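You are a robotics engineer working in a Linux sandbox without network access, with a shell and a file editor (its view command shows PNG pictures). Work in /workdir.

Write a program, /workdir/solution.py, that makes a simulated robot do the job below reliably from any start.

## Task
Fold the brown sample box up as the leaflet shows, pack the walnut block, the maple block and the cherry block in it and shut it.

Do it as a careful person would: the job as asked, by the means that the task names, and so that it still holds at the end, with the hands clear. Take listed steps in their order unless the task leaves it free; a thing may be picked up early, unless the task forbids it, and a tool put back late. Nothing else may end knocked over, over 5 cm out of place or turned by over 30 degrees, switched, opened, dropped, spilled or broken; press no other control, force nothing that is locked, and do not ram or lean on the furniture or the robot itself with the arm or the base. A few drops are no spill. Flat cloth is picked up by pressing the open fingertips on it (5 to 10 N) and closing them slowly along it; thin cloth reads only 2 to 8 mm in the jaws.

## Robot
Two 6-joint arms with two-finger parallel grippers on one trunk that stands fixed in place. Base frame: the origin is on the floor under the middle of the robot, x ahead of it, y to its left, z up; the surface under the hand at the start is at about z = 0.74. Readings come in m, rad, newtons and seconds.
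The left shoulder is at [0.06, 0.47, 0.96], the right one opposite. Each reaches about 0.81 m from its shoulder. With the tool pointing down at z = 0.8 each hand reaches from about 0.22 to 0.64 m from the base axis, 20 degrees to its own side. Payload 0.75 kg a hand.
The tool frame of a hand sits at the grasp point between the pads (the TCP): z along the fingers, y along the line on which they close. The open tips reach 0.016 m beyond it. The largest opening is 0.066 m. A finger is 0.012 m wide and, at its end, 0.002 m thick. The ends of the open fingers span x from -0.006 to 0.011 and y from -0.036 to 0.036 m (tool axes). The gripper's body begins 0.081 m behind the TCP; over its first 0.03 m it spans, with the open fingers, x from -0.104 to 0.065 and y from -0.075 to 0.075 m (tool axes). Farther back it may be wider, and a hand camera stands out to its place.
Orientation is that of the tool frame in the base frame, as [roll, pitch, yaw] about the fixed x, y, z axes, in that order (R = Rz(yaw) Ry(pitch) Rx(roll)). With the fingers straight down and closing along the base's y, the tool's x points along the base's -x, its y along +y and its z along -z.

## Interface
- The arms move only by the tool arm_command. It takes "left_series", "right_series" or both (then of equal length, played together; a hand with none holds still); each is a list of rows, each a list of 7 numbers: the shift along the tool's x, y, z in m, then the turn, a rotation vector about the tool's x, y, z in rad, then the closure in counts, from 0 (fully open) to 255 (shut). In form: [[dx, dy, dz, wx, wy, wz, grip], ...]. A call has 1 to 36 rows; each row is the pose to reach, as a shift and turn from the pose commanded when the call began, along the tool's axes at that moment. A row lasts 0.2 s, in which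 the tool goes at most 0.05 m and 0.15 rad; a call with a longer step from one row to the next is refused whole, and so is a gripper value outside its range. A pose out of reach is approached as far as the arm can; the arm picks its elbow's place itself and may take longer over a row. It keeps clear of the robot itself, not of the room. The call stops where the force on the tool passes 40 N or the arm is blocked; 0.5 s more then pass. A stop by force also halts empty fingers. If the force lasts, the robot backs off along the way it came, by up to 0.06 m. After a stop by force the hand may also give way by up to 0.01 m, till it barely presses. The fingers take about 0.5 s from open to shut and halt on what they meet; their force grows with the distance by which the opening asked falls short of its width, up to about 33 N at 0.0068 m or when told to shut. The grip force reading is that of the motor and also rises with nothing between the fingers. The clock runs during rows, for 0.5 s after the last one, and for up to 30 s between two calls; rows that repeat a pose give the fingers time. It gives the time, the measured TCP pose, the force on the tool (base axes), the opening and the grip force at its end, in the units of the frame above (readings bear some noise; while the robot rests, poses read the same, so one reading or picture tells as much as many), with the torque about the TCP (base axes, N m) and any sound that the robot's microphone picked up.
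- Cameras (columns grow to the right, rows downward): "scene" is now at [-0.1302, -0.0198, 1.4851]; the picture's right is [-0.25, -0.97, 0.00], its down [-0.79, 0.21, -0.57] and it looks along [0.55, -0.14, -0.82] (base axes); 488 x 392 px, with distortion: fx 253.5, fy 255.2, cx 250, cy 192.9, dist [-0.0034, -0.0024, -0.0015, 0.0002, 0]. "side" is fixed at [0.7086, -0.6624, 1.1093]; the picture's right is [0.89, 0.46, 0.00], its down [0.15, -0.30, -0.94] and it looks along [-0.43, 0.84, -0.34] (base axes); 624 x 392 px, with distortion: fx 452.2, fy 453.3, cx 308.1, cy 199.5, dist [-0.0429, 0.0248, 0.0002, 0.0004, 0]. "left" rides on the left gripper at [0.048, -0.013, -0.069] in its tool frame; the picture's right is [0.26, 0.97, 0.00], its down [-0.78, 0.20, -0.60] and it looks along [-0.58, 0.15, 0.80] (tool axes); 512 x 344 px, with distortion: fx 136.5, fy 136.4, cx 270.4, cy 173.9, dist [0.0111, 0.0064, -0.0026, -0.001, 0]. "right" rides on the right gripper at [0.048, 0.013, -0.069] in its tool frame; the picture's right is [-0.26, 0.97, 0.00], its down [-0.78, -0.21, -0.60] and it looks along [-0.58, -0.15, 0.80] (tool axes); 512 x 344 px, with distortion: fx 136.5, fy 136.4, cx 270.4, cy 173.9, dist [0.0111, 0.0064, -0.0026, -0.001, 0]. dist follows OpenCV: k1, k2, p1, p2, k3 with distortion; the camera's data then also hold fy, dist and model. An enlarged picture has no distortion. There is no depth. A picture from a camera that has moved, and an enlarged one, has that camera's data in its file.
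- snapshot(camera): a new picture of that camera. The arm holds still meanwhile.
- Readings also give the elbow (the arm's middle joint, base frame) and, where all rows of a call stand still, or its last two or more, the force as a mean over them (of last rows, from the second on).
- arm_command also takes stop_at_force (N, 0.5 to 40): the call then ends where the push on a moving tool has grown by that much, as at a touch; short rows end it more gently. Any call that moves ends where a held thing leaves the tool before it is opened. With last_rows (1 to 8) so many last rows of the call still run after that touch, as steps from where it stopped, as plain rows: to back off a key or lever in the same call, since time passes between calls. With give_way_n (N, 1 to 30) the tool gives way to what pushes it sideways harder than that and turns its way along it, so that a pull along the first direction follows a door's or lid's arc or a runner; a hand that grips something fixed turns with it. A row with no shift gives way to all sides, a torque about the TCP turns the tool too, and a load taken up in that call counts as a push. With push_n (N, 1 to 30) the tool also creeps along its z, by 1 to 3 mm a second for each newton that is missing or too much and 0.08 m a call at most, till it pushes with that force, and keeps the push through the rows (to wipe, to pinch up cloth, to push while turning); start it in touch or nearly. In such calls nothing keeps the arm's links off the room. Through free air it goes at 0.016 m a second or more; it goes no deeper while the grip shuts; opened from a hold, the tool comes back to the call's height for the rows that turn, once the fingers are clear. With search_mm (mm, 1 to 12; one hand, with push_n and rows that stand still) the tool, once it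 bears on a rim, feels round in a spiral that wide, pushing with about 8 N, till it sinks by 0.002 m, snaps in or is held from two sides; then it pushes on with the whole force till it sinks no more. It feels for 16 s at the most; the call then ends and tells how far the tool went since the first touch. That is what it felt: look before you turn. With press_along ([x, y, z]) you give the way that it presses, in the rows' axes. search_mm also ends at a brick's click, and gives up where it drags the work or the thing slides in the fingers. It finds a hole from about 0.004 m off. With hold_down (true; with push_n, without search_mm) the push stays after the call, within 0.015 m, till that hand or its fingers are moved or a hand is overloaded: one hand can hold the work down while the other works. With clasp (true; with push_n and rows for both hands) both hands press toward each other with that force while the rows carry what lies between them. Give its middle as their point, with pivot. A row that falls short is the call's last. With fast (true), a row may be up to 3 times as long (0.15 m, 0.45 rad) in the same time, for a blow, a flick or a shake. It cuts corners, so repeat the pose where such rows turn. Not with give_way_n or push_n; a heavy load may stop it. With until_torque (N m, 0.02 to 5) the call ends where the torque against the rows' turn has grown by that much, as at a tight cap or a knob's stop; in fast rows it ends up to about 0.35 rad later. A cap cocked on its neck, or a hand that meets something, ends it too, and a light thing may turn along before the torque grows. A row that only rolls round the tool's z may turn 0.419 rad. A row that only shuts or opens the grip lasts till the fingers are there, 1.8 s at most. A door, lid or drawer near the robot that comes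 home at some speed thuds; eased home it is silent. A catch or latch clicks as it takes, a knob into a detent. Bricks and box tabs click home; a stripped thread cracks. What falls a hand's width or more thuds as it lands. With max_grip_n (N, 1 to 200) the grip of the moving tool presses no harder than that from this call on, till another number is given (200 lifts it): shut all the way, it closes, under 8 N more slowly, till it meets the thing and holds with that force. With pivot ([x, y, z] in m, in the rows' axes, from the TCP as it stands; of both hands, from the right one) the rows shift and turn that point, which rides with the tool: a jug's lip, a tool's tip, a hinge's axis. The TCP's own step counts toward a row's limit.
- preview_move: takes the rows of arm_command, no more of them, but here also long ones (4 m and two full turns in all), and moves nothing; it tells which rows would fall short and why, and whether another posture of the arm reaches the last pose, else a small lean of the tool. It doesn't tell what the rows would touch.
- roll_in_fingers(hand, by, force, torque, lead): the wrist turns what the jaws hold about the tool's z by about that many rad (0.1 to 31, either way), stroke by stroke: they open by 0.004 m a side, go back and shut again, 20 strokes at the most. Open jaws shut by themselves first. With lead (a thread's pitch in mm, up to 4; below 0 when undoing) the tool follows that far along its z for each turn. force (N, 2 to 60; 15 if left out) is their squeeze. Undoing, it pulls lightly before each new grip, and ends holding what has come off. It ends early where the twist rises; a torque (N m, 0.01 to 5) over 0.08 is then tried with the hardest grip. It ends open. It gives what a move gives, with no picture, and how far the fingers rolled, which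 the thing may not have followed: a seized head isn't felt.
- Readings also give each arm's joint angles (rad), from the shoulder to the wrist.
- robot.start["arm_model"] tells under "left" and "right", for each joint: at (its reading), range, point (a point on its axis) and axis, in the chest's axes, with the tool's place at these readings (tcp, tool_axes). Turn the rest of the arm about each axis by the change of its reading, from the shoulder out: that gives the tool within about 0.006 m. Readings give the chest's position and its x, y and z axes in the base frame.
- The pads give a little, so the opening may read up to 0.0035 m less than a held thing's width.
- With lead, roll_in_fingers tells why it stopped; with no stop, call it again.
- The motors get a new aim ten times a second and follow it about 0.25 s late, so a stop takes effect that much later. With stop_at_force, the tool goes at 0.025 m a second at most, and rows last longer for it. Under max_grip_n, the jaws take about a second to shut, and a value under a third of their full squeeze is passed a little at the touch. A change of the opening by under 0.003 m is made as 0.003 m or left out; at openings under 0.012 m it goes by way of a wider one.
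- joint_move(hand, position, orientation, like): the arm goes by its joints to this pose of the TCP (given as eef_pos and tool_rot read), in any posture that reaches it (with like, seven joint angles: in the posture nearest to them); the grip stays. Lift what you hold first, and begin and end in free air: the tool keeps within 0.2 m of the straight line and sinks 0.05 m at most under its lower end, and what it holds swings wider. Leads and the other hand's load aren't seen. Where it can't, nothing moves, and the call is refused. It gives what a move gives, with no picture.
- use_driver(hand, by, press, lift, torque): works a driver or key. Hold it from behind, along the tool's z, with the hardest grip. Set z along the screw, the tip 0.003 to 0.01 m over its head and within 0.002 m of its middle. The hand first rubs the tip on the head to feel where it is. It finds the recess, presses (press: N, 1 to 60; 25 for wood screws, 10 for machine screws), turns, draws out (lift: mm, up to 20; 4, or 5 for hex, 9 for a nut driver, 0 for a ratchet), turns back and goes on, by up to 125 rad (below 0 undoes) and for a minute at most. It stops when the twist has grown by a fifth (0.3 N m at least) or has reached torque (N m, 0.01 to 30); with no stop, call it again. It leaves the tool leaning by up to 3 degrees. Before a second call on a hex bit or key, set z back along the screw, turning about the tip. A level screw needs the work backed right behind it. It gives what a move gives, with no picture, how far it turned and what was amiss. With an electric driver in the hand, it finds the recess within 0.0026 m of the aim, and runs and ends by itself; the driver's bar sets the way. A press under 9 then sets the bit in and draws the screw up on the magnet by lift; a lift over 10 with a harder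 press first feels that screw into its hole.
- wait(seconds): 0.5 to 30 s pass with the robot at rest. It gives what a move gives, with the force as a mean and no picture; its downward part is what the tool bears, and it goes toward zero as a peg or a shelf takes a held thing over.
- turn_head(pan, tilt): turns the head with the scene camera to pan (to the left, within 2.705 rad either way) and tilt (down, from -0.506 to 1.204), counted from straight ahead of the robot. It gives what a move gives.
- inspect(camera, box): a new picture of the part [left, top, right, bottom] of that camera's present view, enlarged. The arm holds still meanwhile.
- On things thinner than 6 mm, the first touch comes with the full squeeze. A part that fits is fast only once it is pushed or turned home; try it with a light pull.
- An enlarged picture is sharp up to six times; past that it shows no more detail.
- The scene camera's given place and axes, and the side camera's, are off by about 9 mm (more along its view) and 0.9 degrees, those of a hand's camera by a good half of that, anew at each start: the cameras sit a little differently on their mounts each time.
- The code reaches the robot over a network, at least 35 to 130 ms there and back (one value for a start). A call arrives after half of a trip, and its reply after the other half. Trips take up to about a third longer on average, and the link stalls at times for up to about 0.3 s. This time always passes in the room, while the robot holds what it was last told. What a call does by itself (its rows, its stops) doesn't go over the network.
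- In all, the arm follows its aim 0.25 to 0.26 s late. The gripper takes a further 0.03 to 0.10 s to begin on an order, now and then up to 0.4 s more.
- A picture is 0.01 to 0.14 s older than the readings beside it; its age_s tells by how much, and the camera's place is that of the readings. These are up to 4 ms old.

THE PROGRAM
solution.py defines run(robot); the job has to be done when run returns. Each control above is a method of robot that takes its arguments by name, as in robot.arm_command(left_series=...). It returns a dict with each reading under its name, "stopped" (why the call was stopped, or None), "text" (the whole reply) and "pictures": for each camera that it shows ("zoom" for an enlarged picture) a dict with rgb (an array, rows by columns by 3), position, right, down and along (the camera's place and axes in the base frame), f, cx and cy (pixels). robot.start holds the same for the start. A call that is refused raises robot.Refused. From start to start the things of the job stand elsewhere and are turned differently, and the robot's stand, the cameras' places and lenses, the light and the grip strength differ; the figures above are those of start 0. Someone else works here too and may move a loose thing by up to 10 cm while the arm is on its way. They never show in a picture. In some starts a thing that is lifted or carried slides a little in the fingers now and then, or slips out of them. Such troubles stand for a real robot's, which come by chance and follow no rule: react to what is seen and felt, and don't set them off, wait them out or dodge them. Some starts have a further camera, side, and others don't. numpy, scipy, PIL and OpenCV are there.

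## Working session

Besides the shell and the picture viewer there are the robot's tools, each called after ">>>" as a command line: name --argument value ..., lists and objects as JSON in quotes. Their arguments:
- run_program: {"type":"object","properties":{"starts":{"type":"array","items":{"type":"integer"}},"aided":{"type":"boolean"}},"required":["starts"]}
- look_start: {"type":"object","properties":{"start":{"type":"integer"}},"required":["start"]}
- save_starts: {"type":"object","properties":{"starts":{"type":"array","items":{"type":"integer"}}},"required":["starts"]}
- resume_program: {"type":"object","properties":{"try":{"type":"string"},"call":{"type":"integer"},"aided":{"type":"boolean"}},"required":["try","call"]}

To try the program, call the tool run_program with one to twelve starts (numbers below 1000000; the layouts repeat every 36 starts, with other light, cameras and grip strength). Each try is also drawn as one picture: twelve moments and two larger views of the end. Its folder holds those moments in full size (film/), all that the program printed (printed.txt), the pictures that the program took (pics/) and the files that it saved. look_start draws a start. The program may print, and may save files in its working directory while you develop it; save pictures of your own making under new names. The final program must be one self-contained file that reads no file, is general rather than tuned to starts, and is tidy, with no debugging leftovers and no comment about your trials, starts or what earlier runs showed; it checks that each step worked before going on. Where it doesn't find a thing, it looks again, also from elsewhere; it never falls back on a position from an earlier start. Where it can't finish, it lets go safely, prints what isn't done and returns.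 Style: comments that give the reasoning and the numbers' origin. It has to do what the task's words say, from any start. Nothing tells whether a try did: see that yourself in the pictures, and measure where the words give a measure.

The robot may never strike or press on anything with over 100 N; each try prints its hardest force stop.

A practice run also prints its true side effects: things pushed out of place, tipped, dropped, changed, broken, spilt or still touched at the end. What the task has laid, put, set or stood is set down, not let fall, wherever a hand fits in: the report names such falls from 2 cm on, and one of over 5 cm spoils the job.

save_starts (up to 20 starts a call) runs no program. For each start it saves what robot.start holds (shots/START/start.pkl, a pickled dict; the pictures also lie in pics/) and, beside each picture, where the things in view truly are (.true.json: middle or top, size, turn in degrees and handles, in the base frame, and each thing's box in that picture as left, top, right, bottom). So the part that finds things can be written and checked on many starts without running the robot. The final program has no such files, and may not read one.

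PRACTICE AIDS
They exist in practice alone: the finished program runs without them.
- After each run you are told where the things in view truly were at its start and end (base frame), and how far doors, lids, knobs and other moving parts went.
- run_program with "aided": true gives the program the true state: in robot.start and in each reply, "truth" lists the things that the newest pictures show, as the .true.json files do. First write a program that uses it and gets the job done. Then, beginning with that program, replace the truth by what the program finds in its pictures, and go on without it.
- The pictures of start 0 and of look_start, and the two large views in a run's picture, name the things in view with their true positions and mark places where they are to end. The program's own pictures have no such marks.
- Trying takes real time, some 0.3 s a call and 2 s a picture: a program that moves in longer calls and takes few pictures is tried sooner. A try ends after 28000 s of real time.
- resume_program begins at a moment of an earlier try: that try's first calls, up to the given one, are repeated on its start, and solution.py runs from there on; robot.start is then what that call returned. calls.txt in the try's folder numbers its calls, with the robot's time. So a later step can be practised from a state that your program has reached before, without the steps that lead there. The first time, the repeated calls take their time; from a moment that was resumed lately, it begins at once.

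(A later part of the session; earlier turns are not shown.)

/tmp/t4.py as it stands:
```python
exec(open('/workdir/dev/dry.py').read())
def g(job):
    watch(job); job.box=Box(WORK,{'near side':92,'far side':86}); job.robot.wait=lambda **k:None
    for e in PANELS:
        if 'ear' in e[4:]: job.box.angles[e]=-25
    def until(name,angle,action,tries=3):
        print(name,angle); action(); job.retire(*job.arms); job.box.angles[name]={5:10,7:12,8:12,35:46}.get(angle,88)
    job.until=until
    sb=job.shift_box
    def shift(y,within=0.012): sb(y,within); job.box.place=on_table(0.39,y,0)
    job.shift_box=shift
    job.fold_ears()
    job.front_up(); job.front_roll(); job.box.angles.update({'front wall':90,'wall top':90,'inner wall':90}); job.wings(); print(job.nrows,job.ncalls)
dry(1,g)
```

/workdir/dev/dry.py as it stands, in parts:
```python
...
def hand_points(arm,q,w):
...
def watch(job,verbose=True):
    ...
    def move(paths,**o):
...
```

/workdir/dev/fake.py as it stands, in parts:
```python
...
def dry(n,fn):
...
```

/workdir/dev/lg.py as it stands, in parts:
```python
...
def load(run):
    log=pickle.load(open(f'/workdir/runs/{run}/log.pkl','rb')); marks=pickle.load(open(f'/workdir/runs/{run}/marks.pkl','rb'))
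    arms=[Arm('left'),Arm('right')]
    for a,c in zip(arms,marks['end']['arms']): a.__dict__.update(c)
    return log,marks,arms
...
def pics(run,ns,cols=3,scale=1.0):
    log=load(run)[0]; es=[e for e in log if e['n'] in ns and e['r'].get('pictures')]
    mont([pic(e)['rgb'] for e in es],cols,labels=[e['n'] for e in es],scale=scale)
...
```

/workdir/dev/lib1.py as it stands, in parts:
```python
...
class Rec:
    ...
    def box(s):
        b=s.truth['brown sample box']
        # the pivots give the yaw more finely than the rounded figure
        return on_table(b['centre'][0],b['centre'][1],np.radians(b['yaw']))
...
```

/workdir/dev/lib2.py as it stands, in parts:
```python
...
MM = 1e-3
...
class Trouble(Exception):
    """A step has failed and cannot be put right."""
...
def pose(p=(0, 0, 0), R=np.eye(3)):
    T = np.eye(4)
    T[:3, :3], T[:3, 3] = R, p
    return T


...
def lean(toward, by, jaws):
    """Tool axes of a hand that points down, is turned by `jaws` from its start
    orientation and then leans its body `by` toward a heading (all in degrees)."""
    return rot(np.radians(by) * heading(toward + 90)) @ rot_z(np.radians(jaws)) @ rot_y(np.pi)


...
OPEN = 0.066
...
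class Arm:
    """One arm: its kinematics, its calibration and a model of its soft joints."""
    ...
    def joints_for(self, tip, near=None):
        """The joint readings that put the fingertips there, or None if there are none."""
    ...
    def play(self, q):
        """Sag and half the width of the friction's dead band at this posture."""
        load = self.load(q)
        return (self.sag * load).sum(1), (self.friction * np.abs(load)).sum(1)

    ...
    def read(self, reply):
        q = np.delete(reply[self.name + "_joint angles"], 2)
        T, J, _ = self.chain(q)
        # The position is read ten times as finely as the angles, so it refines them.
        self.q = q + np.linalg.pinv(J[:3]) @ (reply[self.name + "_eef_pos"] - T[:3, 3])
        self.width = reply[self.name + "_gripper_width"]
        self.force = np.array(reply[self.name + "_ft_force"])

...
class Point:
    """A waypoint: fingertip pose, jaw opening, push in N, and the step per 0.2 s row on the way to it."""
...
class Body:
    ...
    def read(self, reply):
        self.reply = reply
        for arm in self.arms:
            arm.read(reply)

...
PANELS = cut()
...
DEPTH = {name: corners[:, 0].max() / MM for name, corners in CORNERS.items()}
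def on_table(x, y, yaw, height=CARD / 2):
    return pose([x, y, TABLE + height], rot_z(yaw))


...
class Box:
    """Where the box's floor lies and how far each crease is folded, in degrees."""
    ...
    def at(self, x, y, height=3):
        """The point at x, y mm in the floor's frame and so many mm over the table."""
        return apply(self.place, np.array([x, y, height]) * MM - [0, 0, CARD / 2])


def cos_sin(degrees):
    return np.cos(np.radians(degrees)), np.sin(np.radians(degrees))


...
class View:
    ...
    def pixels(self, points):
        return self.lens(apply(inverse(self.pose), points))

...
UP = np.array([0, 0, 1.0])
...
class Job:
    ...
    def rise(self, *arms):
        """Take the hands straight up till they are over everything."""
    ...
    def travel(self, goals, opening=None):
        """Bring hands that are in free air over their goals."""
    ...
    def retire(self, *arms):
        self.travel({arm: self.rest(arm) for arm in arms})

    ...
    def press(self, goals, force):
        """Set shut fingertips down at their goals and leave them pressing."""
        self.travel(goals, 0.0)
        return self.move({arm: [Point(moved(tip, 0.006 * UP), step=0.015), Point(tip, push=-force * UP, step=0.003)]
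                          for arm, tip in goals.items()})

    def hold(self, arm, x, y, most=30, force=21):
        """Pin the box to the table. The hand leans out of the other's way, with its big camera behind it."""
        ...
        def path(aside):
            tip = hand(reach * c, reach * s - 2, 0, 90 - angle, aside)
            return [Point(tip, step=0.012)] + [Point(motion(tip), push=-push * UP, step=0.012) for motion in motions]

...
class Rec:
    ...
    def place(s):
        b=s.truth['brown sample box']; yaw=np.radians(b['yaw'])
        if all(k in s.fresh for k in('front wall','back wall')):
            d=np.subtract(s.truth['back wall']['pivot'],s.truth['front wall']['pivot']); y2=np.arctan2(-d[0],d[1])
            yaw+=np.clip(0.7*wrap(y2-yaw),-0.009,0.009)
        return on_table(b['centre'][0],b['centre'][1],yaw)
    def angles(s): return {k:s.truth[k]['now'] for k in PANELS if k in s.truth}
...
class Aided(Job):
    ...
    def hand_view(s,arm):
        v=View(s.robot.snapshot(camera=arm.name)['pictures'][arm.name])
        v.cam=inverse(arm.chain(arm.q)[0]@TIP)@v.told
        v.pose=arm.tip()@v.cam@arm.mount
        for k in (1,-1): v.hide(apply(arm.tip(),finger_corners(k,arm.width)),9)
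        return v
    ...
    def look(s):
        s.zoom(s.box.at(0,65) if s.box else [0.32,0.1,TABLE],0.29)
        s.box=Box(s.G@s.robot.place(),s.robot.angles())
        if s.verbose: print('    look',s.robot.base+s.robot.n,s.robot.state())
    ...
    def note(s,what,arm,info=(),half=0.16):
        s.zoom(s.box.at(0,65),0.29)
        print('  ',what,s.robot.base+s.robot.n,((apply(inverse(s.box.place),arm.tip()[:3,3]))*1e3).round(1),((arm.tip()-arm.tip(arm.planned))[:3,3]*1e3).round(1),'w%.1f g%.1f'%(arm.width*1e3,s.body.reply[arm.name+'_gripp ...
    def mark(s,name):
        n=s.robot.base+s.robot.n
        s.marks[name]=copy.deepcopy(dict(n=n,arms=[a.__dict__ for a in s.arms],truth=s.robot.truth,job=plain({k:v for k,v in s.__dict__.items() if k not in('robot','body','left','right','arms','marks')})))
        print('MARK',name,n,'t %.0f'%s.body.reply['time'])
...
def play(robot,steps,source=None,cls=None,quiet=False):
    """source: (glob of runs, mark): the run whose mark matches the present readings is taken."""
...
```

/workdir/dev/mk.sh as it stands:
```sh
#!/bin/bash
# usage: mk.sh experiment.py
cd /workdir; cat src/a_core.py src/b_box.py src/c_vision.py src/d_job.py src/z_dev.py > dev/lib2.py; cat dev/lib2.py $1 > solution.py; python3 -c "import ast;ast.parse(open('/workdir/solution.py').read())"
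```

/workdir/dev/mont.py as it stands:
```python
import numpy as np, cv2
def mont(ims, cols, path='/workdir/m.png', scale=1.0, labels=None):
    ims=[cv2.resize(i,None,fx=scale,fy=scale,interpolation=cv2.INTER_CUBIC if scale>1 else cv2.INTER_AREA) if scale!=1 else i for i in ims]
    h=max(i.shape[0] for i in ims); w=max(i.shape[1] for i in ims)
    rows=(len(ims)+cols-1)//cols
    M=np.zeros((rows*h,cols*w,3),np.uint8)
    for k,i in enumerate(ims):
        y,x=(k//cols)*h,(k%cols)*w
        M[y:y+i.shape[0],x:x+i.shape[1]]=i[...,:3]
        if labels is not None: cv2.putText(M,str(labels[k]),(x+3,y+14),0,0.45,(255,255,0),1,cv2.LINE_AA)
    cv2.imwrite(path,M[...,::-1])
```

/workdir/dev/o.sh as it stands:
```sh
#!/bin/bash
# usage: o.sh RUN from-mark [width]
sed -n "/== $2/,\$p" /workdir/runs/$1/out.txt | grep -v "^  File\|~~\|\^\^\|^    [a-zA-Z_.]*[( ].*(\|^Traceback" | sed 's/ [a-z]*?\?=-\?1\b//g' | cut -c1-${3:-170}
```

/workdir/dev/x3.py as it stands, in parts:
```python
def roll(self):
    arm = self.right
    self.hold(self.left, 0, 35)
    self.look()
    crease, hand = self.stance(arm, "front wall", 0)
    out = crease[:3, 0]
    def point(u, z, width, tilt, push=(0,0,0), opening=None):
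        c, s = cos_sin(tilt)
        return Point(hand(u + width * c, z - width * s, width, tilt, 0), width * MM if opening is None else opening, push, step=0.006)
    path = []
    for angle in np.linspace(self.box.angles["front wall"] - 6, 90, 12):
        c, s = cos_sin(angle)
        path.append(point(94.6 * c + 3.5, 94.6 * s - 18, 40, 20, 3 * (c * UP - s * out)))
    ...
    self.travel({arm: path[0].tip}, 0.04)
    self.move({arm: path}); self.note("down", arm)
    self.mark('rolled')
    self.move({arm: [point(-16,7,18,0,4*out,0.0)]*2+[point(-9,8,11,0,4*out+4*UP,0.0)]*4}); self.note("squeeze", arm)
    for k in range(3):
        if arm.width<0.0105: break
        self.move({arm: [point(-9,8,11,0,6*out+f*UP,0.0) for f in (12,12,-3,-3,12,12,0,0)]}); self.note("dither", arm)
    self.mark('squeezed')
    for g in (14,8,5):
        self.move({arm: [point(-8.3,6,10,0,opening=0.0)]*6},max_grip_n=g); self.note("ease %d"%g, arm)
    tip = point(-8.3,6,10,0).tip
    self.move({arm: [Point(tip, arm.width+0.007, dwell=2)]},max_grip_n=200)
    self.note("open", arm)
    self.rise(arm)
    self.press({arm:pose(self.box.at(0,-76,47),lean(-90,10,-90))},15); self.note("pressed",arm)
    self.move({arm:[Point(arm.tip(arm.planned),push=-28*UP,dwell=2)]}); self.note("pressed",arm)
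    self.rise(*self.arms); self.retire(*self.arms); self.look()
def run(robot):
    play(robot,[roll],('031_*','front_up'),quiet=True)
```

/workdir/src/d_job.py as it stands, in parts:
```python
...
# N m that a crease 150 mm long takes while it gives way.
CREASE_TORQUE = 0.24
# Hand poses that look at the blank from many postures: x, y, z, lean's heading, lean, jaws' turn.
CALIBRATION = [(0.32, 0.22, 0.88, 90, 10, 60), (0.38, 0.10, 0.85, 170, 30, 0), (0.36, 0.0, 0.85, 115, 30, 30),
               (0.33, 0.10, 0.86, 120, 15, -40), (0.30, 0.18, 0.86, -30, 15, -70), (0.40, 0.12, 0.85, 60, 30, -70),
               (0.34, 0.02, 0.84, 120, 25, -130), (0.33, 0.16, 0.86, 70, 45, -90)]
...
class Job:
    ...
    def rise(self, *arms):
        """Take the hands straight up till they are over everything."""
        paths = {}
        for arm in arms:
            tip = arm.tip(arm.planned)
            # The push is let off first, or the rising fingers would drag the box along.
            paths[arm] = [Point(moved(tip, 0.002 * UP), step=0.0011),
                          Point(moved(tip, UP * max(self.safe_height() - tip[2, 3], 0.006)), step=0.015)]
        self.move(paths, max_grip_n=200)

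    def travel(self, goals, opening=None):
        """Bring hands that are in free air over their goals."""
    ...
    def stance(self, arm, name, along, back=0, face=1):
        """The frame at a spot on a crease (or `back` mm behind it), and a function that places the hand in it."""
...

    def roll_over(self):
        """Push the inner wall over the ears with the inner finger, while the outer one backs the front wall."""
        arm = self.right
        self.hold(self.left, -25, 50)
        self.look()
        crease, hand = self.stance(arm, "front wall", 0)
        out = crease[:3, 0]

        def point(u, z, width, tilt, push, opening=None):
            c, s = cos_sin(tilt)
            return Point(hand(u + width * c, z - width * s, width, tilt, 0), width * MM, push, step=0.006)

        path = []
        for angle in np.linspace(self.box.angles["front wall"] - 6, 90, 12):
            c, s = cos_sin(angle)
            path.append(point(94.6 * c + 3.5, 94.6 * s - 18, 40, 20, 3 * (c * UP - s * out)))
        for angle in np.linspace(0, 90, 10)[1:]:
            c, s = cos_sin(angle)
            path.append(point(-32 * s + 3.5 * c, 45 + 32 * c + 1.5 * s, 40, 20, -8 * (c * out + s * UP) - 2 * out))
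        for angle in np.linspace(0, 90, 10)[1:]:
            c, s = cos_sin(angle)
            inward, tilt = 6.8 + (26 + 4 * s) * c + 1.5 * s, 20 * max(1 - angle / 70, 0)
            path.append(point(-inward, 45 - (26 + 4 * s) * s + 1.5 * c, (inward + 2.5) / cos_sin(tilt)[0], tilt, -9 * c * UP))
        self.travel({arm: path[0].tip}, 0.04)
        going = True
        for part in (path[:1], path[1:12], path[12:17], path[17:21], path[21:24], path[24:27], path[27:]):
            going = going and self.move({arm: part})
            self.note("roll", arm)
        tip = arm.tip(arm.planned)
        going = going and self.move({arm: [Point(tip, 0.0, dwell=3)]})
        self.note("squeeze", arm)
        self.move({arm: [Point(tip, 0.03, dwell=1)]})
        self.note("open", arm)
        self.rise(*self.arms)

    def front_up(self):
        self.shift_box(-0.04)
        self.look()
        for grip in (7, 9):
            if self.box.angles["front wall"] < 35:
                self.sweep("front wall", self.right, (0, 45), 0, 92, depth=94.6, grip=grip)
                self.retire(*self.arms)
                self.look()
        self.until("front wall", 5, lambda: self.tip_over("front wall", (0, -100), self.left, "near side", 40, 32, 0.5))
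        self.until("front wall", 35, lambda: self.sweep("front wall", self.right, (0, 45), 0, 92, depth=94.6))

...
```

```bash
cd /workdir && python3 - <<'E'
s=open('dev/x3.py').read()
s=s.replace('self.hold(self.left, 0, 35)','self.hold(self.left, 10, 35)').replace('"front wall", 0)','"front wall", 45)')
a=s.index("    for g in (14,8,5):"); b=s.index("def run(")
s=s[:a]+'''    L=self.left
    self.move({arm: [point(-8.3,7,10,0,opening=0.0)]*6},max_grip_n=9); self.note("ease", arm)
    def closeup():
        self.travel({L:pose(self.box.at(-45,-5,60),lean(90,20,-90))},OPEN)
        v=self.hand_view(L); u=v.pixels(self.box.at(-45,-74,8))
        self.robot.inspect(camera='left',box=[int(u[0]-43),int(u[1]-29),int(u[0]+43),int(u[1]+29)])
    self.rise(L); closeup()
    self.mark('eased')
    self.press({L:pose(self.box.at(-55,-76,47),lean(90,35,180))},8); self.note("pressed 8",L)
    for f in (16,24):
        self.move({L:[Point(L.tip(L.planned),push=-f*UP,dwell=3)]}); self.note("pressed %d"%f,L)
    self.move({arm: [point(-8.3,7,10,0,opening=0.0)]*6},max_grip_n=4); self.note("ease 4", arm)
    tip = point(-8.3,7,10,0).tip
    self.move({arm: [Point(tip, arm.width+0.004, dwell=2)]},max_grip_n=200)
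    self.note("open", arm)
    self.rise(L); closeup()
    self.move({arm: [Point(tip, 0.03, dwell=2)]})
    self.rise(arm); self.retire(*self.arms); self.look()
'''+s[b:]
open('dev/x3.py','w').write(s)
E
dev/mk.sh dev/x3.py; cat > /tmp/t7.py <<'E'
exec(open('/workdir/dev/dry.py').read())
def g(job):
    watch(job); job.box=Box(on_table(0.386,-0.037,0),{k:86 for k in PANELS if 'side' in k or ' ear' in k}); job.box.angles['front wall']=37
    job.mark=lambda n:print(n); job.robot.inspect=lambda **k:None
    class V: pixels=lambda s,p:[100,100]
    job.hand_view=lambda a:V()
    roll(job)
dry(1,g)
E
python3 /tmp/t7.py
```

```text
    4 hands 6 body-table 52 deck 146 q4 0.59 q2 1.25
rolled
    5 hands 10 body-table 52 deck 146 q4 0.59 q2 1.29
    6 hands 13 body-table 52 deck 146 q4 0.59 q2 1.30
    7 hands 13 body-table 52 deck 146 q4 0.59 q2 1.30
    8 hands 13 body-table 52 deck 146 q4 0.59 q2 1.30
squeezed
    9 hands 13 body-table 52 deck 146 q4 0.59 q2 1.30
    10 hands 12 body-table 53 deck 146 q4 0.59 q2 1.30
    11 hands 7 body-table 80 deck 127 q4 0.77 q2 1.21
eased
    12 hands 2 body-table 80 deck 107 q4 0.70 q2 1.17
    13 hands 5 body-table 80 deck 66 q4 0.60 q2 1.18
    14 hands 7 body-table 80 deck 66 q4 0.60 q2 1.19
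    15 hands 7 body-table 80 deck 66 q4 0.60 q2 1.19
    16 hands 7 body-table 80 deck 66 q4 0.60 q2 1.19
    17 hands 7 body-table 80 deck 66 q4 0.60 q2 1.19
    18 hands 3 body-table 80 deck 66 q4 0.60 q2 1.17
    19 hands 2 body-table 80 deck 113 q4 0.72 q2 1.17
    20 hands 18 body-table 80 deck 127 q4 0.94 q2 1.21
    21 hands 9 body-table 81 deck 127 q4 0.94 q2 1.21
```

```bash
cd /workdir && cat > /tmp/t8.py <<'E'
exec(open('/workdir/dev/dry.py').read())
L,R=Arm('left'),Arm('right'); box=Box(on_table(0.39,-0.04,0))
def pts(arm,tip,w):
    q=arm.joints_for(tip)
    if q is None or q[4]<0.35 or q[2]<0.75: return None
    F,B,A=hand_points(arm,q,w); return np.vstack([F,B])
res=[]
for xr in (0,20,35,45):
  for jr in (0,180):
    PR=pts(R,pose(box.at(xr,-78,8),lean(0,0,jr)),0.01)
    if PR is None: continue
    t=cKDTree(PR)
    for sx in (1,-1):
      if sx<0:
        PR=pts(R,pose(box.at(-xr,-78,8),lean(0,0,jr)),0.01)
        if PR is None: continue
        t=cKDTree(PR)
      for xl in (55,68):
        for tow in (90,90+sx*25,90+sx*50):
          for by in (20,30,40):
            for jl in (0,90,180,-90):
              P=pts(L,pose(box.at(-sx*xl,-76,48),lean(tow,by,jl+tow-90)),0)
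              if P is None: continue
              res.append((round(t.query(P)[0].min()*1e3),sx*xr,jr,-sx*xl,tow,by,jl))
res.sort(reverse=True)
for xr in (0,20,35,45,-20,-35,-45): print([r for r in res if r[1]==xr][:6])
print([r for r in res if r[2]==0 and r[4]==90][:12])
E
python3 /tmp/t8.py
```

```text
[(3, 0, 180, -68, 90, 40, 0), (3, 0, 0, -55, 140, 40, 180), (3, 0, 0, -55, 140, 40, 0), (2, 0, 180, -55, 140, 40, 180), (2, 0, 180, -55, 115, 30, 180), (2, 0, 180, -55, 115, 30, 0)]
[(19, 20, 0, -68, 140, 40, 180), (19, 20, 0, -68, 140, 40, 90), (19, 20, 0, -68, 140, 40, 0), (19, 20, 0, -68, 140, 40, -90), (13, 20, 0, -68, 140, 30, 180), (13, 20, 0, -68, 140, 30, 0)]
[(34, 35, 0, -68, 140, 40, 180), (34, 35, 0, -68, 140, 40, 0), (34, 35, 0, -68, 140, 40, -90), (33, 35, 0, -68, 140, 40, 90), (27, 35, 0, -68, 140, 30, 180), (27, 35, 0, -68, 140, 30, 0)]
[(44, 45, 0, -68, 140, 40, 180), (44, 45, 0, -68, 140, 40, 0), (44, 45, 0, -68, 140, 40, -90), (41, 45, 0, -68, 140, 40, 90), (37, 45, 0, -68, 140, 30, 180), (37, 45, 0, -68, 140, 30, 0)]
[]
[]
[]
[(17, 45, 0, -68, 90, 40, 180), (11, 45, 0, -68, 90, 40, 90), (11, 45, 0, -68, 90, 40, -90), (9, 35, 0, -68, 90, 40, 180), (7, 45, 0, -68, 90, 30, 180), (7, 35, 0, -68, 90, 30, 180), (6, 45, 0, -55, 90, 40, 180), (6, 45, 0, -55, 90, 30, 180), (5, 35, 0, -68, 90, 40, 90), (5, 35, 0, -68, 90, 40, -90), (4, 45, 0, -68, 90, 40, 0), (4, 35, 0, -68, 90, 30, 90)]
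```

```bash
cd /workdir && sed -i 's/self.hold(self.left, 10, 35)/self.hold(self.left, 0, 50)/; s/pose(self.box.at(-55,-76,47),lean(90,35,180))/pose(self.box.at(-62,-76,47),lean(140,38,50))/; s/self.box.at(-45,-5,60),lean(90,20,-90)/self.box.at(-60,25,60),lean(90,25,-90)/' dev/x3.py && dev/mk.sh dev/x3.py && python3 /tmp/t7.py; sed -i 's/lean(90,25,-90)/lean(90,25,90)/' dev/x3.py && dev/mk.sh dev/x3.py && python3 /tmp/t7.py; python3 -c "
exec(open('solution.py').read()); print(lean(90,25,90)[:,0], lean(90,25,-90)[:,0])"
```

```text
    4 hands 19 body-table 52 deck 136 q4 0.55 q2 1.25
rolled
    5 hands 24 body-table 52 deck 136 q4 0.55 q2 1.29
squeezed
eased
    12 hands 17 body-table 80 deck 61 q4 0.64 q2 1.24
    19 hands 17 body-table 80 deck 66 q4 0.64 q2 1.25
    4 hands 19 body-table 52 deck 136 q4 0.55 q2 1.25
rolled
    5 hands 24 body-table 52 deck 136 q4 0.55 q2 1.29
squeezed
eased
    12 hands 25 body-table 80 deck 61 q4 0.64 q2 1.24
    19 hands 25 body-table 80 deck 66 q4 0.65 q2 1.27
[-0.    -0.906  0.423] [-0.     0.906 -0.423]
```

```bash
cd /workdir && sed -i 's/lean(90,25,90)/lean(90,25,-90)/' dev/x3.py && dev/mk.sh dev/x3.py
```

```text
(no output)
```

>>> resume_program --try "031_start5" --call 248 --aided true

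```text
start 5: the program ran to its end; ended at 617 s after 34 calls; force stops 0; side effects: none; picture: runs/036_start5/film.png
truly, at the start (base frame, m): brown sample box middle [0.329, 0.026, 0.741], turned 23.0 degrees; walnut block middle [0.564, 0.159, 0.749], turned -75.0 degrees; brown sample box inside top [0.328, 0.028, 0.743], turned 23.0 degrees; maple block middle [0.552, 0.032, 0.749], turned -17.0 degrees; cherry block middle [0.608, -0.079, 0.749], turned -91.0 degrees; brown sample box left front ear middle [0.276, -0.113, 0.741], turned to -0.0 degrees (shut 90.0, open 0.0); brown sample box inner wall middle [0.391, -0.117, 0.741], turned to 0.0 degrees (shut 90.0, open 0.0); brown sample box wall top middle [0.381, -0.093, 0.741], turned to -0.0 degrees (shut 90.0, open 0.0); brown sample box front wall middle [0.371, -0.069, 0.741], turned to -0.0 degrees (shut 90.0, open 0.0); brown sample box left side middle [0.234, -0.015, 0.741], turned to 0.0 degrees (shut 90.0, open 0.0); brown sample box right front ear middle [0.467, -0.03, 0.741], turned to -0.0 degrees (shut 90.0, open 0.0); brown sample box back wall middle [0.288, 0.122, 0.741], turned to -0.0 degrees (shut 90.0, open 0.0); brown sample box left back ear middle [0.193, 0.08, 0.741], turned to 0.0 degrees (shut 90.0, open 0.0); brown sample box lid middle [0.248, 0.213, 0.741], turned to -0.0 degrees (shut 90.0, open 0.0); brown sample box left lid wing middle [0.161, 0.178, 0.741], turned to 0.0 degrees (shut 90.0, open 0.0); brown sample box right side middle [0.425, 0.068, 0.741], turned to 0.0 degrees (shut 90.0, open 0.0)
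truly, at the end (base frame, m): brown sample box middle [0.387, -0.039, 0.741], turned 1.0 degrees; walnut block middle [0.531, 0.337, 0.749], turned 0.0 degrees; brown sample box inside top [0.387, -0.037, 0.743], turned 1.0 degrees; maple block middle [0.529, 0.418, 0.749], turned 0.0 degrees; cherry block middle [0.532, -0.336, 0.749], turned -179.0 degrees; brown sample box lid flap middle [0.385, 0.259, 0.742], turned to 0.0 degrees (shut 90.0, open 0.0); brown sample box left lid wing middle [0.291, 0.166, 0.742], turned to 1.3 degrees (shut 90.0, open 0.0); brown sample box wall top middle [0.388, -0.117, 0.787], turned to 90.5 degrees (shut 90.0, open 0.0); brown sample box lid middle [0.385, 0.164, 0.741], turned to -0.0 degrees (shut 90.0, open 0.0); brown sample box left front ear middle [0.335, -0.118, 0.764], turned to 89.6 degrees (shut 90.0, open 0.0); brown sample box front wall middle [0.388, -0.121, 0.764], turned to 89.4 degrees (shut 90.0, open 0.0); brown sample box inner wall middle [0.388, -0.114, 0.764], turned to 88.6 degrees (shut 90.0, open 0.0); brown sample box right front ear middle [0.441, -0.117, 0.764], turned to 89.6 degrees (shut 90.0, open 0.0); brown sample box right lid wing middle [0.48, 0.168, 0.742], turned to 1.2 degrees (shut 90.0, open 0.0); brown sample box left side middle [0.306, -0.04, 0.764], turned to 90.6 degrees (shut 90.0, open 0.0); brown sample box back wall middle [0.386, 0.065, 0.741], turned to -0.0 degrees (shut 90.0, open 0.0)
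truly, parts that move: brown sample box left front ear turns from 90 (shut) to 0 (open) degrees: -0 at the start, -0 to 91.2 on the way, 89.6 at the end; brown sample box inner wall turns from 90 (shut) to 0 (open) degrees: 0 at the start, 0 to 106.3 on the way, 88.6 at the end; brown sample box wall top turns from 90 (shut) to 0 (open) degrees: -0 at the start, -0 to 97.8 on the way, 90.5 at the end; brown sample box front wall turns from 90 (shut) to 0 (open) degrees: -0 at the start, -0 to 90.4 on the way, 89.4 at the end; brown sample box left side turns from 90 (shut) to 0 (open) degrees: 0 at the start, 0 to 90.6 on the way, 90.6 at the end; brown sample box right front ear turns from 90 (shut) to 0 (open) degrees: -0 at the start, -0 to 91.1 on the way, 89.6 at the end; brown sample box back wall turns from 90 (shut) to 0 (open) degrees: -0 at the start, -1 to 0.1 on the way, -0 at the end; brown sample box left back ear turns from 90 (shut) to 0 (open) degrees: 0 at the start, 0 to 84.1 on the way, 84.1 at the end
real s 81 calls 34
```

```bash
cd /workdir && dev/o.sh 036_start5 roll 200; python3 - <<'E'
import sys; sys.path.insert(0,'/workdir/dev')
from lg import *
log=load('036_start5')[0]
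pics('036_start5',[e['n'] for e in log if e['args'].get('camera')=='left'],2)
E
```

```text
== roll
    look 251 [0.386, -0.037] y0 t0 fw=37 wt?=13 fs=84 ns=86 ffe=84 nfe=83 fbe=83 nbe=84
   down 255 [ 44.7 -70.1   6. ] [-0.3  0.2 -1.2] w28.1 g1.0 [3.1 4.7 7.6] [0.387, -0.038] y0 t0 fw=90 wt=98 iw=56 fs=90 ns=91 ffe=91 nfe=91 fbe=83 nbe=84
MARK rolled 255 t 572
   squeeze 257 [ 45.3 -79.5   7.5] [ 0.3 -1.5 -0.5] w8.2 g29.0 [ 15.8  18.4 -10.4] [0.387, -0.038] y0 t0 fw=90 wt=74 iw=106 fs=89 ns=91 ffe=90 nfe=90 fbe=83 nbe=84
MARK squeezed 257 t 574
   ease 259 [ 45.3 -79.4   7.2] [ 0.3 -1.2  0.2] w8.9 g10.3 [-1.2  0.4  0.5] [0.387, -0.038] y0 t0 fw=90 wt=75 iw=106 fs=89 ns=91 ffe=90 nfe=90 fbe=83 nbe=84
MARK eased 263 t 585
   pressed 8 266 [-63.6 -76.5  48.1] [-1.6 -0.5  2.6] w0.0 g21.9 [-2.   0.5 15.3] [0.387, -0.039] y1 t1 fw=90 wt=77 iw=103 fs=89 ns=91 ffe=90 nfe=90 fbe=83 nbe=84
  ! 267 roll ['heard: click, click']
   pressed 16 268 [-63.5 -76.5  47.4] [-1.5 -0.5  1.9] w0.0 g20.8 [-2.5  7.4 20.6] [0.387, -0.039] y1 t0 fw=90 wt=81 iw=99 fs=89 ns=91 ffe=90 nfe=90 fbe=83 nbe=84
   pressed 24 270 [-63.5 -76.2  47.1] [-1.5 -0.2  1.6] w0.0 g20.8 [-2.8  4.3 24.1] [0.387, -0.039] y1 t0 fw=90 wt=83 iw=98 fs=89 ns=91 ffe=90 nfe=90 fbe=83 nbe=84
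   ease 4 272 [ 46.1 -80.    7.1] [ 1.1 -1.8  0.1] w9.1 g4.0 [ 0.4  0.8 -0.3] [0.387, -0.039] y1 t0 fw=90 wt=86 iw=94 fs=89 ns=91 ffe=90 nfe=90 fbe=83 nbe=84
   open 274 [ 46.1 -80.    7.1] [ 1.1 -1.8  0.1] w13.2 g0.2 [ 0.7  0.4 -1.7] [0.387, -0.039] y1 t0 fw=90 wt=90 iw=89 fs=89 ns=91 ffe=90 nfe=90 fbe=83 nbe=84
    look 282 [0.387, -0.039] y1 t0 fw=89 wt=90 iw=89 fs?=89 ns=91 ffe=90 nfe=90 fbe?=83 nbe?=84
MARK roll 282 t 617
MARK end 282 t 617
```

View /workdir/m.png

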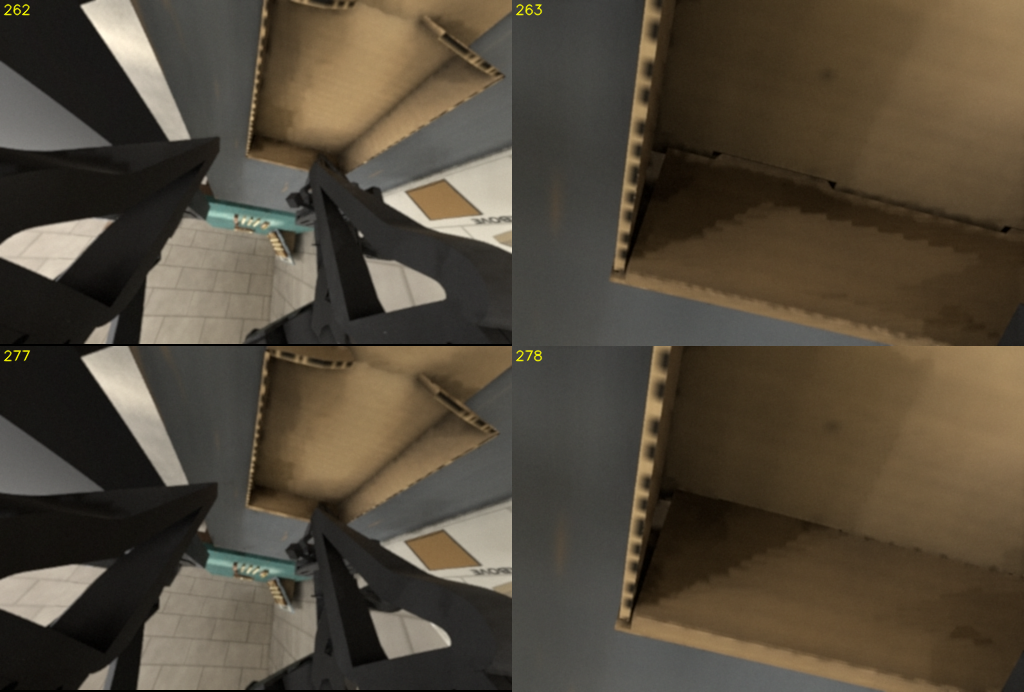

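```bash
cd /workdir
python3 - <<'E'
p='src/d_job.py'; s=open(p).read()
a=s.index("    def roll_over("); b=s.index("    def front_up(")
s=s[:a]+'''    def roll_over(self):
        """Push the inner wall over the ears with the inner finger, while the outer one backs the front wall."""
        arm = self.right
        self.hold(self.left, 0, 50)
        self.look()
        crease, hand = self.stance(arm, "front wall", 45)
        out = crease[:3, 0]

        def point(u, z, width, tilt=0, push=(0, 0, 0), shut=False):
            """A waypoint with the inner finger's end at (u, z) mm from the front wall's crease."""
            c, s = cos_sin(tilt)
            return Point(hand(u + width * c, z - width * s, width, tilt, 0), 0.0 if shut else width * MM, push, step=0.006)

        up, over, down = [], [], []
        for angle in np.linspace(self.box.angles["front wall"] - 6, 90, 12):
            c, s = cos_sin(angle)
            up.append(point(FRONT * c + 3.5, FRONT * s - 18, 40, 20, 3 * (c * UP - s * out)))
        for angle in np.linspace(0, 90, 10)[1:]:
            c, s = cos_sin(angle)
            over.append(point(-32 * s + 3.5 * c, 45 + 32 * c + 1.5 * s, 40, 20, -8 * (c * out + s * UP) - 2 * out))
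        # The finger works down the wall's face to near its edge, for the longest lever. The tabs meet the floor at 66 degrees.
        for angle in np.linspace(0, 66, 12)[1:]:
            c, s = cos_sin(angle)
            lever, tilt = min(30 + angle / 4.5, 41), 20 * max(1 - angle / 50, 0)
            inward = 6.8 + lever * c + 1.5 * s
            down.append(point(-inward, 44 - lever * s + 1.5 * c, (inward + 2.5) / cos_sin(tilt)[0], tilt, -(2 + 5 * c) * UP))
        self.travel({arm: up[0].tip}, 0.04)
        self.move({arm: up + over})
        for _ in range(3):
            self.move({arm: down})
            # Lifting while the jaws shut takes the load off the tabs, which else would jam on the floor.
            self.move({arm: [point(-16, 7, 18, 0, 4 * out, True)] * 2 + [point(-9, 8, 11, 0, 4 * (out + UP), True)] * 4})
            if arm.width > DOUBLE_WALL:
                self.move({arm: [point(-9, 8, 11, 0, 6 * out + lift * UP, True) for lift in (12, 12, -3, -3) * 3]})
            self.note("squeeze", arm)
            if arm.width < DOUBLE_WALL:
                break
            self.move({arm: [point(-35, 9, 38), point(-37, 25, 40), over[-1]]})
        else:
            raise Trouble("the inner wall does not go down")
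        self.seat_tabs(point(-8.3, 7, 10, shut=True))

    def seat_tabs(self, squeeze):
        """The tabs are a push fit: the right hand keeps them over their slots, the left presses on the wall's top."""
        self.move({self.right: [squeeze] * 6}, max_grip_n=8)
        self.body.heard = ""
        for y, force in ((-76, 24), (-78, 28), (-74, 30)):
            self.rise(self.left)
            top = pose(self.box.at(-62, y, 47), self.box.place[:3, :3] @ lean(140, 38, 50))
            self.press({self.left: top}, 10)
            self.move({self.left: [Point(top, push=-force * UP, dwell=3)]})
            self.move({self.right: [squeeze] * 6}, max_grip_n=5)
            self.note("seat", self.left)
            if self.body.heard.count("click") >= 2:
                break
        self.move({self.right: [Point(squeeze.tip, 0.03, dwell=2)]}, max_grip_n=200)
        self.rise(*self.arms)
        if "click" not in self.body.heard:
            raise Trouble("the tabs do not click home")

'''+s[b:]
s=s.replace("depth=94.6","depth=FRONT")
s=s.replace("CREASE_TORQUE = 0.24\n","""CREASE_TORQUE = 0.24
# mm from the front crease to the inner wall's edge, and m that the jaws read on the finished front wall at most.
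FRONT, DOUBLE_WALL = DEPTH["front wall"] + DEPTH["wall top"] + DEPTH["inner wall"], 0.0105
""")
# rise must not lift another hand's grip limit
s=s.replace("self.move(paths, max_grip_n=200)\n\n    def travel","self.move(paths, max_grip_n=200)\n\n    def travel")
open(p,'w').write(s)
E
cat > dev/x2.py <<'E'
def run(robot):
    play(robot,['front_roll','wings'],('031_*','front_up'),quiet=True)
E
dev/mk.sh dev/x2.py; sed -i 's/job.front_roll(); //' /tmp/t4.py; python3 /tmp/t4.py | tail -8
```

```text
front wall 35
near wing 8
far wing 8
near wing 82
    160 hands 24 body-table 52 deck 43 q4 0.64 q2 1.09
    161 hands 24 body-table 52 deck 75 q4 0.70 q2 1.09
far wing 82
1698 176
```

>>> resume_program --try "031_start5" --call 248 --aided true

```text
start 5: the program ran to its end; ended at 736 s after 80 calls; force stops 0; side effects: none; picture: runs/037_start5/film.png
truly, at the start (base frame, m): brown sample box middle [0.329, 0.026, 0.741], turned 23.0 degrees; walnut block middle [0.564, 0.159, 0.749], turned -75.0 degrees; brown sample box inside top [0.328, 0.028, 0.743], turned 23.0 degrees; maple block middle [0.552, 0.032, 0.749], turned -17.0 degrees; cherry block middle [0.608, -0.079, 0.749], turned -91.0 degrees; brown sample box left front ear middle [0.276, -0.113, 0.741], turned to -0.0 degrees (shut 90.0, open 0.0); brown sample box inner wall middle [0.391, -0.117, 0.741], turned to 0.0 degrees (shut 90.0, open 0.0); brown sample box wall top middle [0.381, -0.093, 0.741], turned to -0.0 degrees (shut 90.0, open 0.0); brown sample box front wall middle [0.371, -0.069, 0.741], turned to -0.0 degrees (shut 90.0, open 0.0); brown sample box left side middle [0.234, -0.015, 0.741], turned to 0.0 degrees (shut 90.0, open 0.0); brown sample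 box right front ear middle [0.467, -0.03, 0.741], turned to -0.0 degrees (shut 90.0, open 0.0); brown sample box back wall middle [0.288, 0.122, 0.741], turned to -0.0 degrees (shut 90.0, open 0.0); brown sample box left back ear middle [0.193, 0.08, 0.741], turned to 0.0 degrees (shut 90.0, open 0.0); brown sample box lid middle [0.248, 0.213, 0.741], turned to -0.0 degrees (shut 90.0, open 0.0); brown sample box left lid wing middle [0.161, 0.178, 0.741], turned to 0.0 degrees (shut 90.0, open 0.0); brown sample box right side middle [0.425, 0.068, 0.741], turned to 0.0 degrees (shut 90.0, open 0.0)
truly, at the end (base frame, m): brown sample box middle [0.397, -0.101, 0.742], turned 1.0 degrees; walnut block middle [0.531, 0.337, 0.749], turned 0.0 degrees; brown sample box inside top [0.397, -0.099, 0.743], turned 1.0 degrees; maple block middle [0.529, 0.418, 0.749], turned 0.0 degrees; cherry block middle [0.532, -0.336, 0.749], turned -179.0 degrees; brown sample box wall top middle [0.398, -0.18, 0.786], turned to 91.0 degrees (shut 90.0, open 0.0); brown sample box left front ear middle [0.345, -0.18, 0.763], turned to 89.6 degrees (shut 90.0, open 0.0); brown sample box front wall middle [0.398, -0.183, 0.764], turned to 89.4 degrees (shut 90.0, open 0.0); brown sample box inner wall middle [0.398, -0.176, 0.764], turned to 88.1 degrees (shut 90.0, open 0.0); brown sample box lid flap middle [0.393, 0.197, 0.742], turned to 0.1 degrees (shut 90.0, open 0.0); brown sample box right front ear middle [0.45, -0.179, 0.764], turned to 89.6 degrees (shut 90.0, open 0.0); brown sample box left side middle [0.316, -0.102, 0.764], turned to 91.7 degrees (shut 90.0, open 0.0); brown sample box left lid wing middle [0.316, 0.104, 0.759], turned to 87.8 degrees (shut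 90.0, open 0.0); brown sample box lid middle [0.394, 0.102, 0.741], turned to 0.0 degrees (shut 90.0, open 0.0); brown sample box right side middle [0.478, -0.1, 0.764], turned to 90.2 degrees (shut 90.0, open 0.0); brown sample box right lid wing middle [0.47, 0.106, 0.759], turned to 93.1 degrees (shut 90.0, open 0.0)
truly, parts that move: brown sample box left front ear turns from 90 (shut) to 0 (open) degrees: -0 at the start, -0 to 96.5 on the way, 89.6 at the end; brown sample box inner wall turns from 90 (shut) to 0 (open) degrees: 0 at the start, 0 to 110 on the way, 88.1 at the end; brown sample box wall top turns from 90 (shut) to 0 (open) degrees: -0 at the start, -0 to 97.7 on the way, 91 at the end; brown sample box front wall turns from 90 (shut) to 0 (open) degrees: -0 at the start, -0 to 90.6 on the way, 89.4 at the end; brown sample box left side turns from 90 (shut) to 0 (open) degrees: 0 at the start, 0 to 91.7 on the way, 91.7 at the end; brown sample box right front ear turns from 90 (shut) to 0 (open) degrees: -0 at the start, -0 to 97.9 on the way, 89.6 at the end; brown sample box back wall turns from 90 (shut) to 0 (open) degrees: -0 at the start, -3.4 to 0.1 on the way, -0 at the end; brown sample box left back ear turns from 90 (shut) to 0 (open) degrees: 0 at the start, 0 to 84.1 on the way, 84.1 at the end
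real s 199 calls 80
```

```bash
cd /workdir && dev/o.sh 037_start5 front_roll 220 | sed 's/ffe.*nbe?\?=[0-9]*//'
```

```text
== front_roll
    look 251 [0.386, -0.036] y0 t0 fw=37 wt?=13 fs=84 ns=86 
   squeeze 257 [ 45.4 -79.8   7.6] [ 0.4 -1.8 -0.4] w8.2 g28.9 [12.9 13.6 -9.9] [0.387, -0.038] y0 t0 fw=90 wt=70 iw=110 fs=89 ns=91 
  ! 261 front_roll ['heard: click, click']
   seat 264 [-63.7 -75.1  46.9] [-1.7  0.9  1.4] w0.0 g22.6 [-1.3  6.1 24. ] [0.387, -0.038] y0 t0 fw=90 wt=86 iw=94 fs=89 ns=91 
    look 268 [0.387, -0.038] y0 t0 fw=89 wt=91 iw=88 fs?=89 ns=91 
MARK front_roll 268 t 596
== wings
    look 276 [0.39, -0.102] y1 t0 fw=89 wt=91 iw=88 fs=89 ns=91 
   rolled 283 [ 27.9  49.4 120.9] [ 1.5 -1.8 -1.4] w1.9 g29.1 [10.7 15.6 -7.2] [0.367, -0.104] y0 t40 fw=89 wt=91 iw=88 bw=-3 lid=3 fs=91 ns?=91  nw=37
    look 288 [0.39, -0.103] y0 t0 fw=89 wt=91 iw=88 fs=90 ns=91  nw=8
   rolled 295 [-24.9  48.6 121.6] [ 0.1 -2.5 -0.9] w1.9 g23.8 [-24.6 -19.8   2. ] [0.413, -0.104] y0 t41 fw=89 wt=91 iw=88 fs?=90 ns=92  fw=40 nw?=8
    look 300 [0.391, -0.104] y0 t0 fw=89 wt=91 iw=88 fs=90 ns=92  fw=9 nw=8
    look 303 [0.391, -0.104] y0 t0 fw?=89 wt?=91 iw=88 fs=90 ns=92  fw=9 nw=8
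   peak 308 [-30.  240.5   7.5] [ 2.5 -1.5 -1.3] w43.2 g0.1 [-5.1  5.5 10.1] [0.392, -0.105] y-2 t0 fw?=89 wt?=91 iw=88 fs=90 ns=92  fw=9 nw=170
    look 314 [0.392, -0.105] y-2 t0 fw=89 wt=91 iw=88 fs=90 ns=92  fw=9 nw=88
    look 317 [0.392, -0.104] y-2 t0 fw?=89 wt=91 iw=88 fs=90 ns=92  fw=9 nw=88
   peak 322 [ 27.5 242.    7.4] [-5.   0.2 -1.3] w43.4 g0.1 [-5.1  4.1 18.9] [0.396, -0.101] y1 t0 fw?=89 wt=91 iw=88 fs=90 ns=92  fw=172 nw=88
    look 328 [0.397, -0.101] y1 t0 fw=89 wt=91 iw=88 fs=90 ns=92  fw=93 nw=88
MARK wings 328 t 736
MARK end 328 t 736
```

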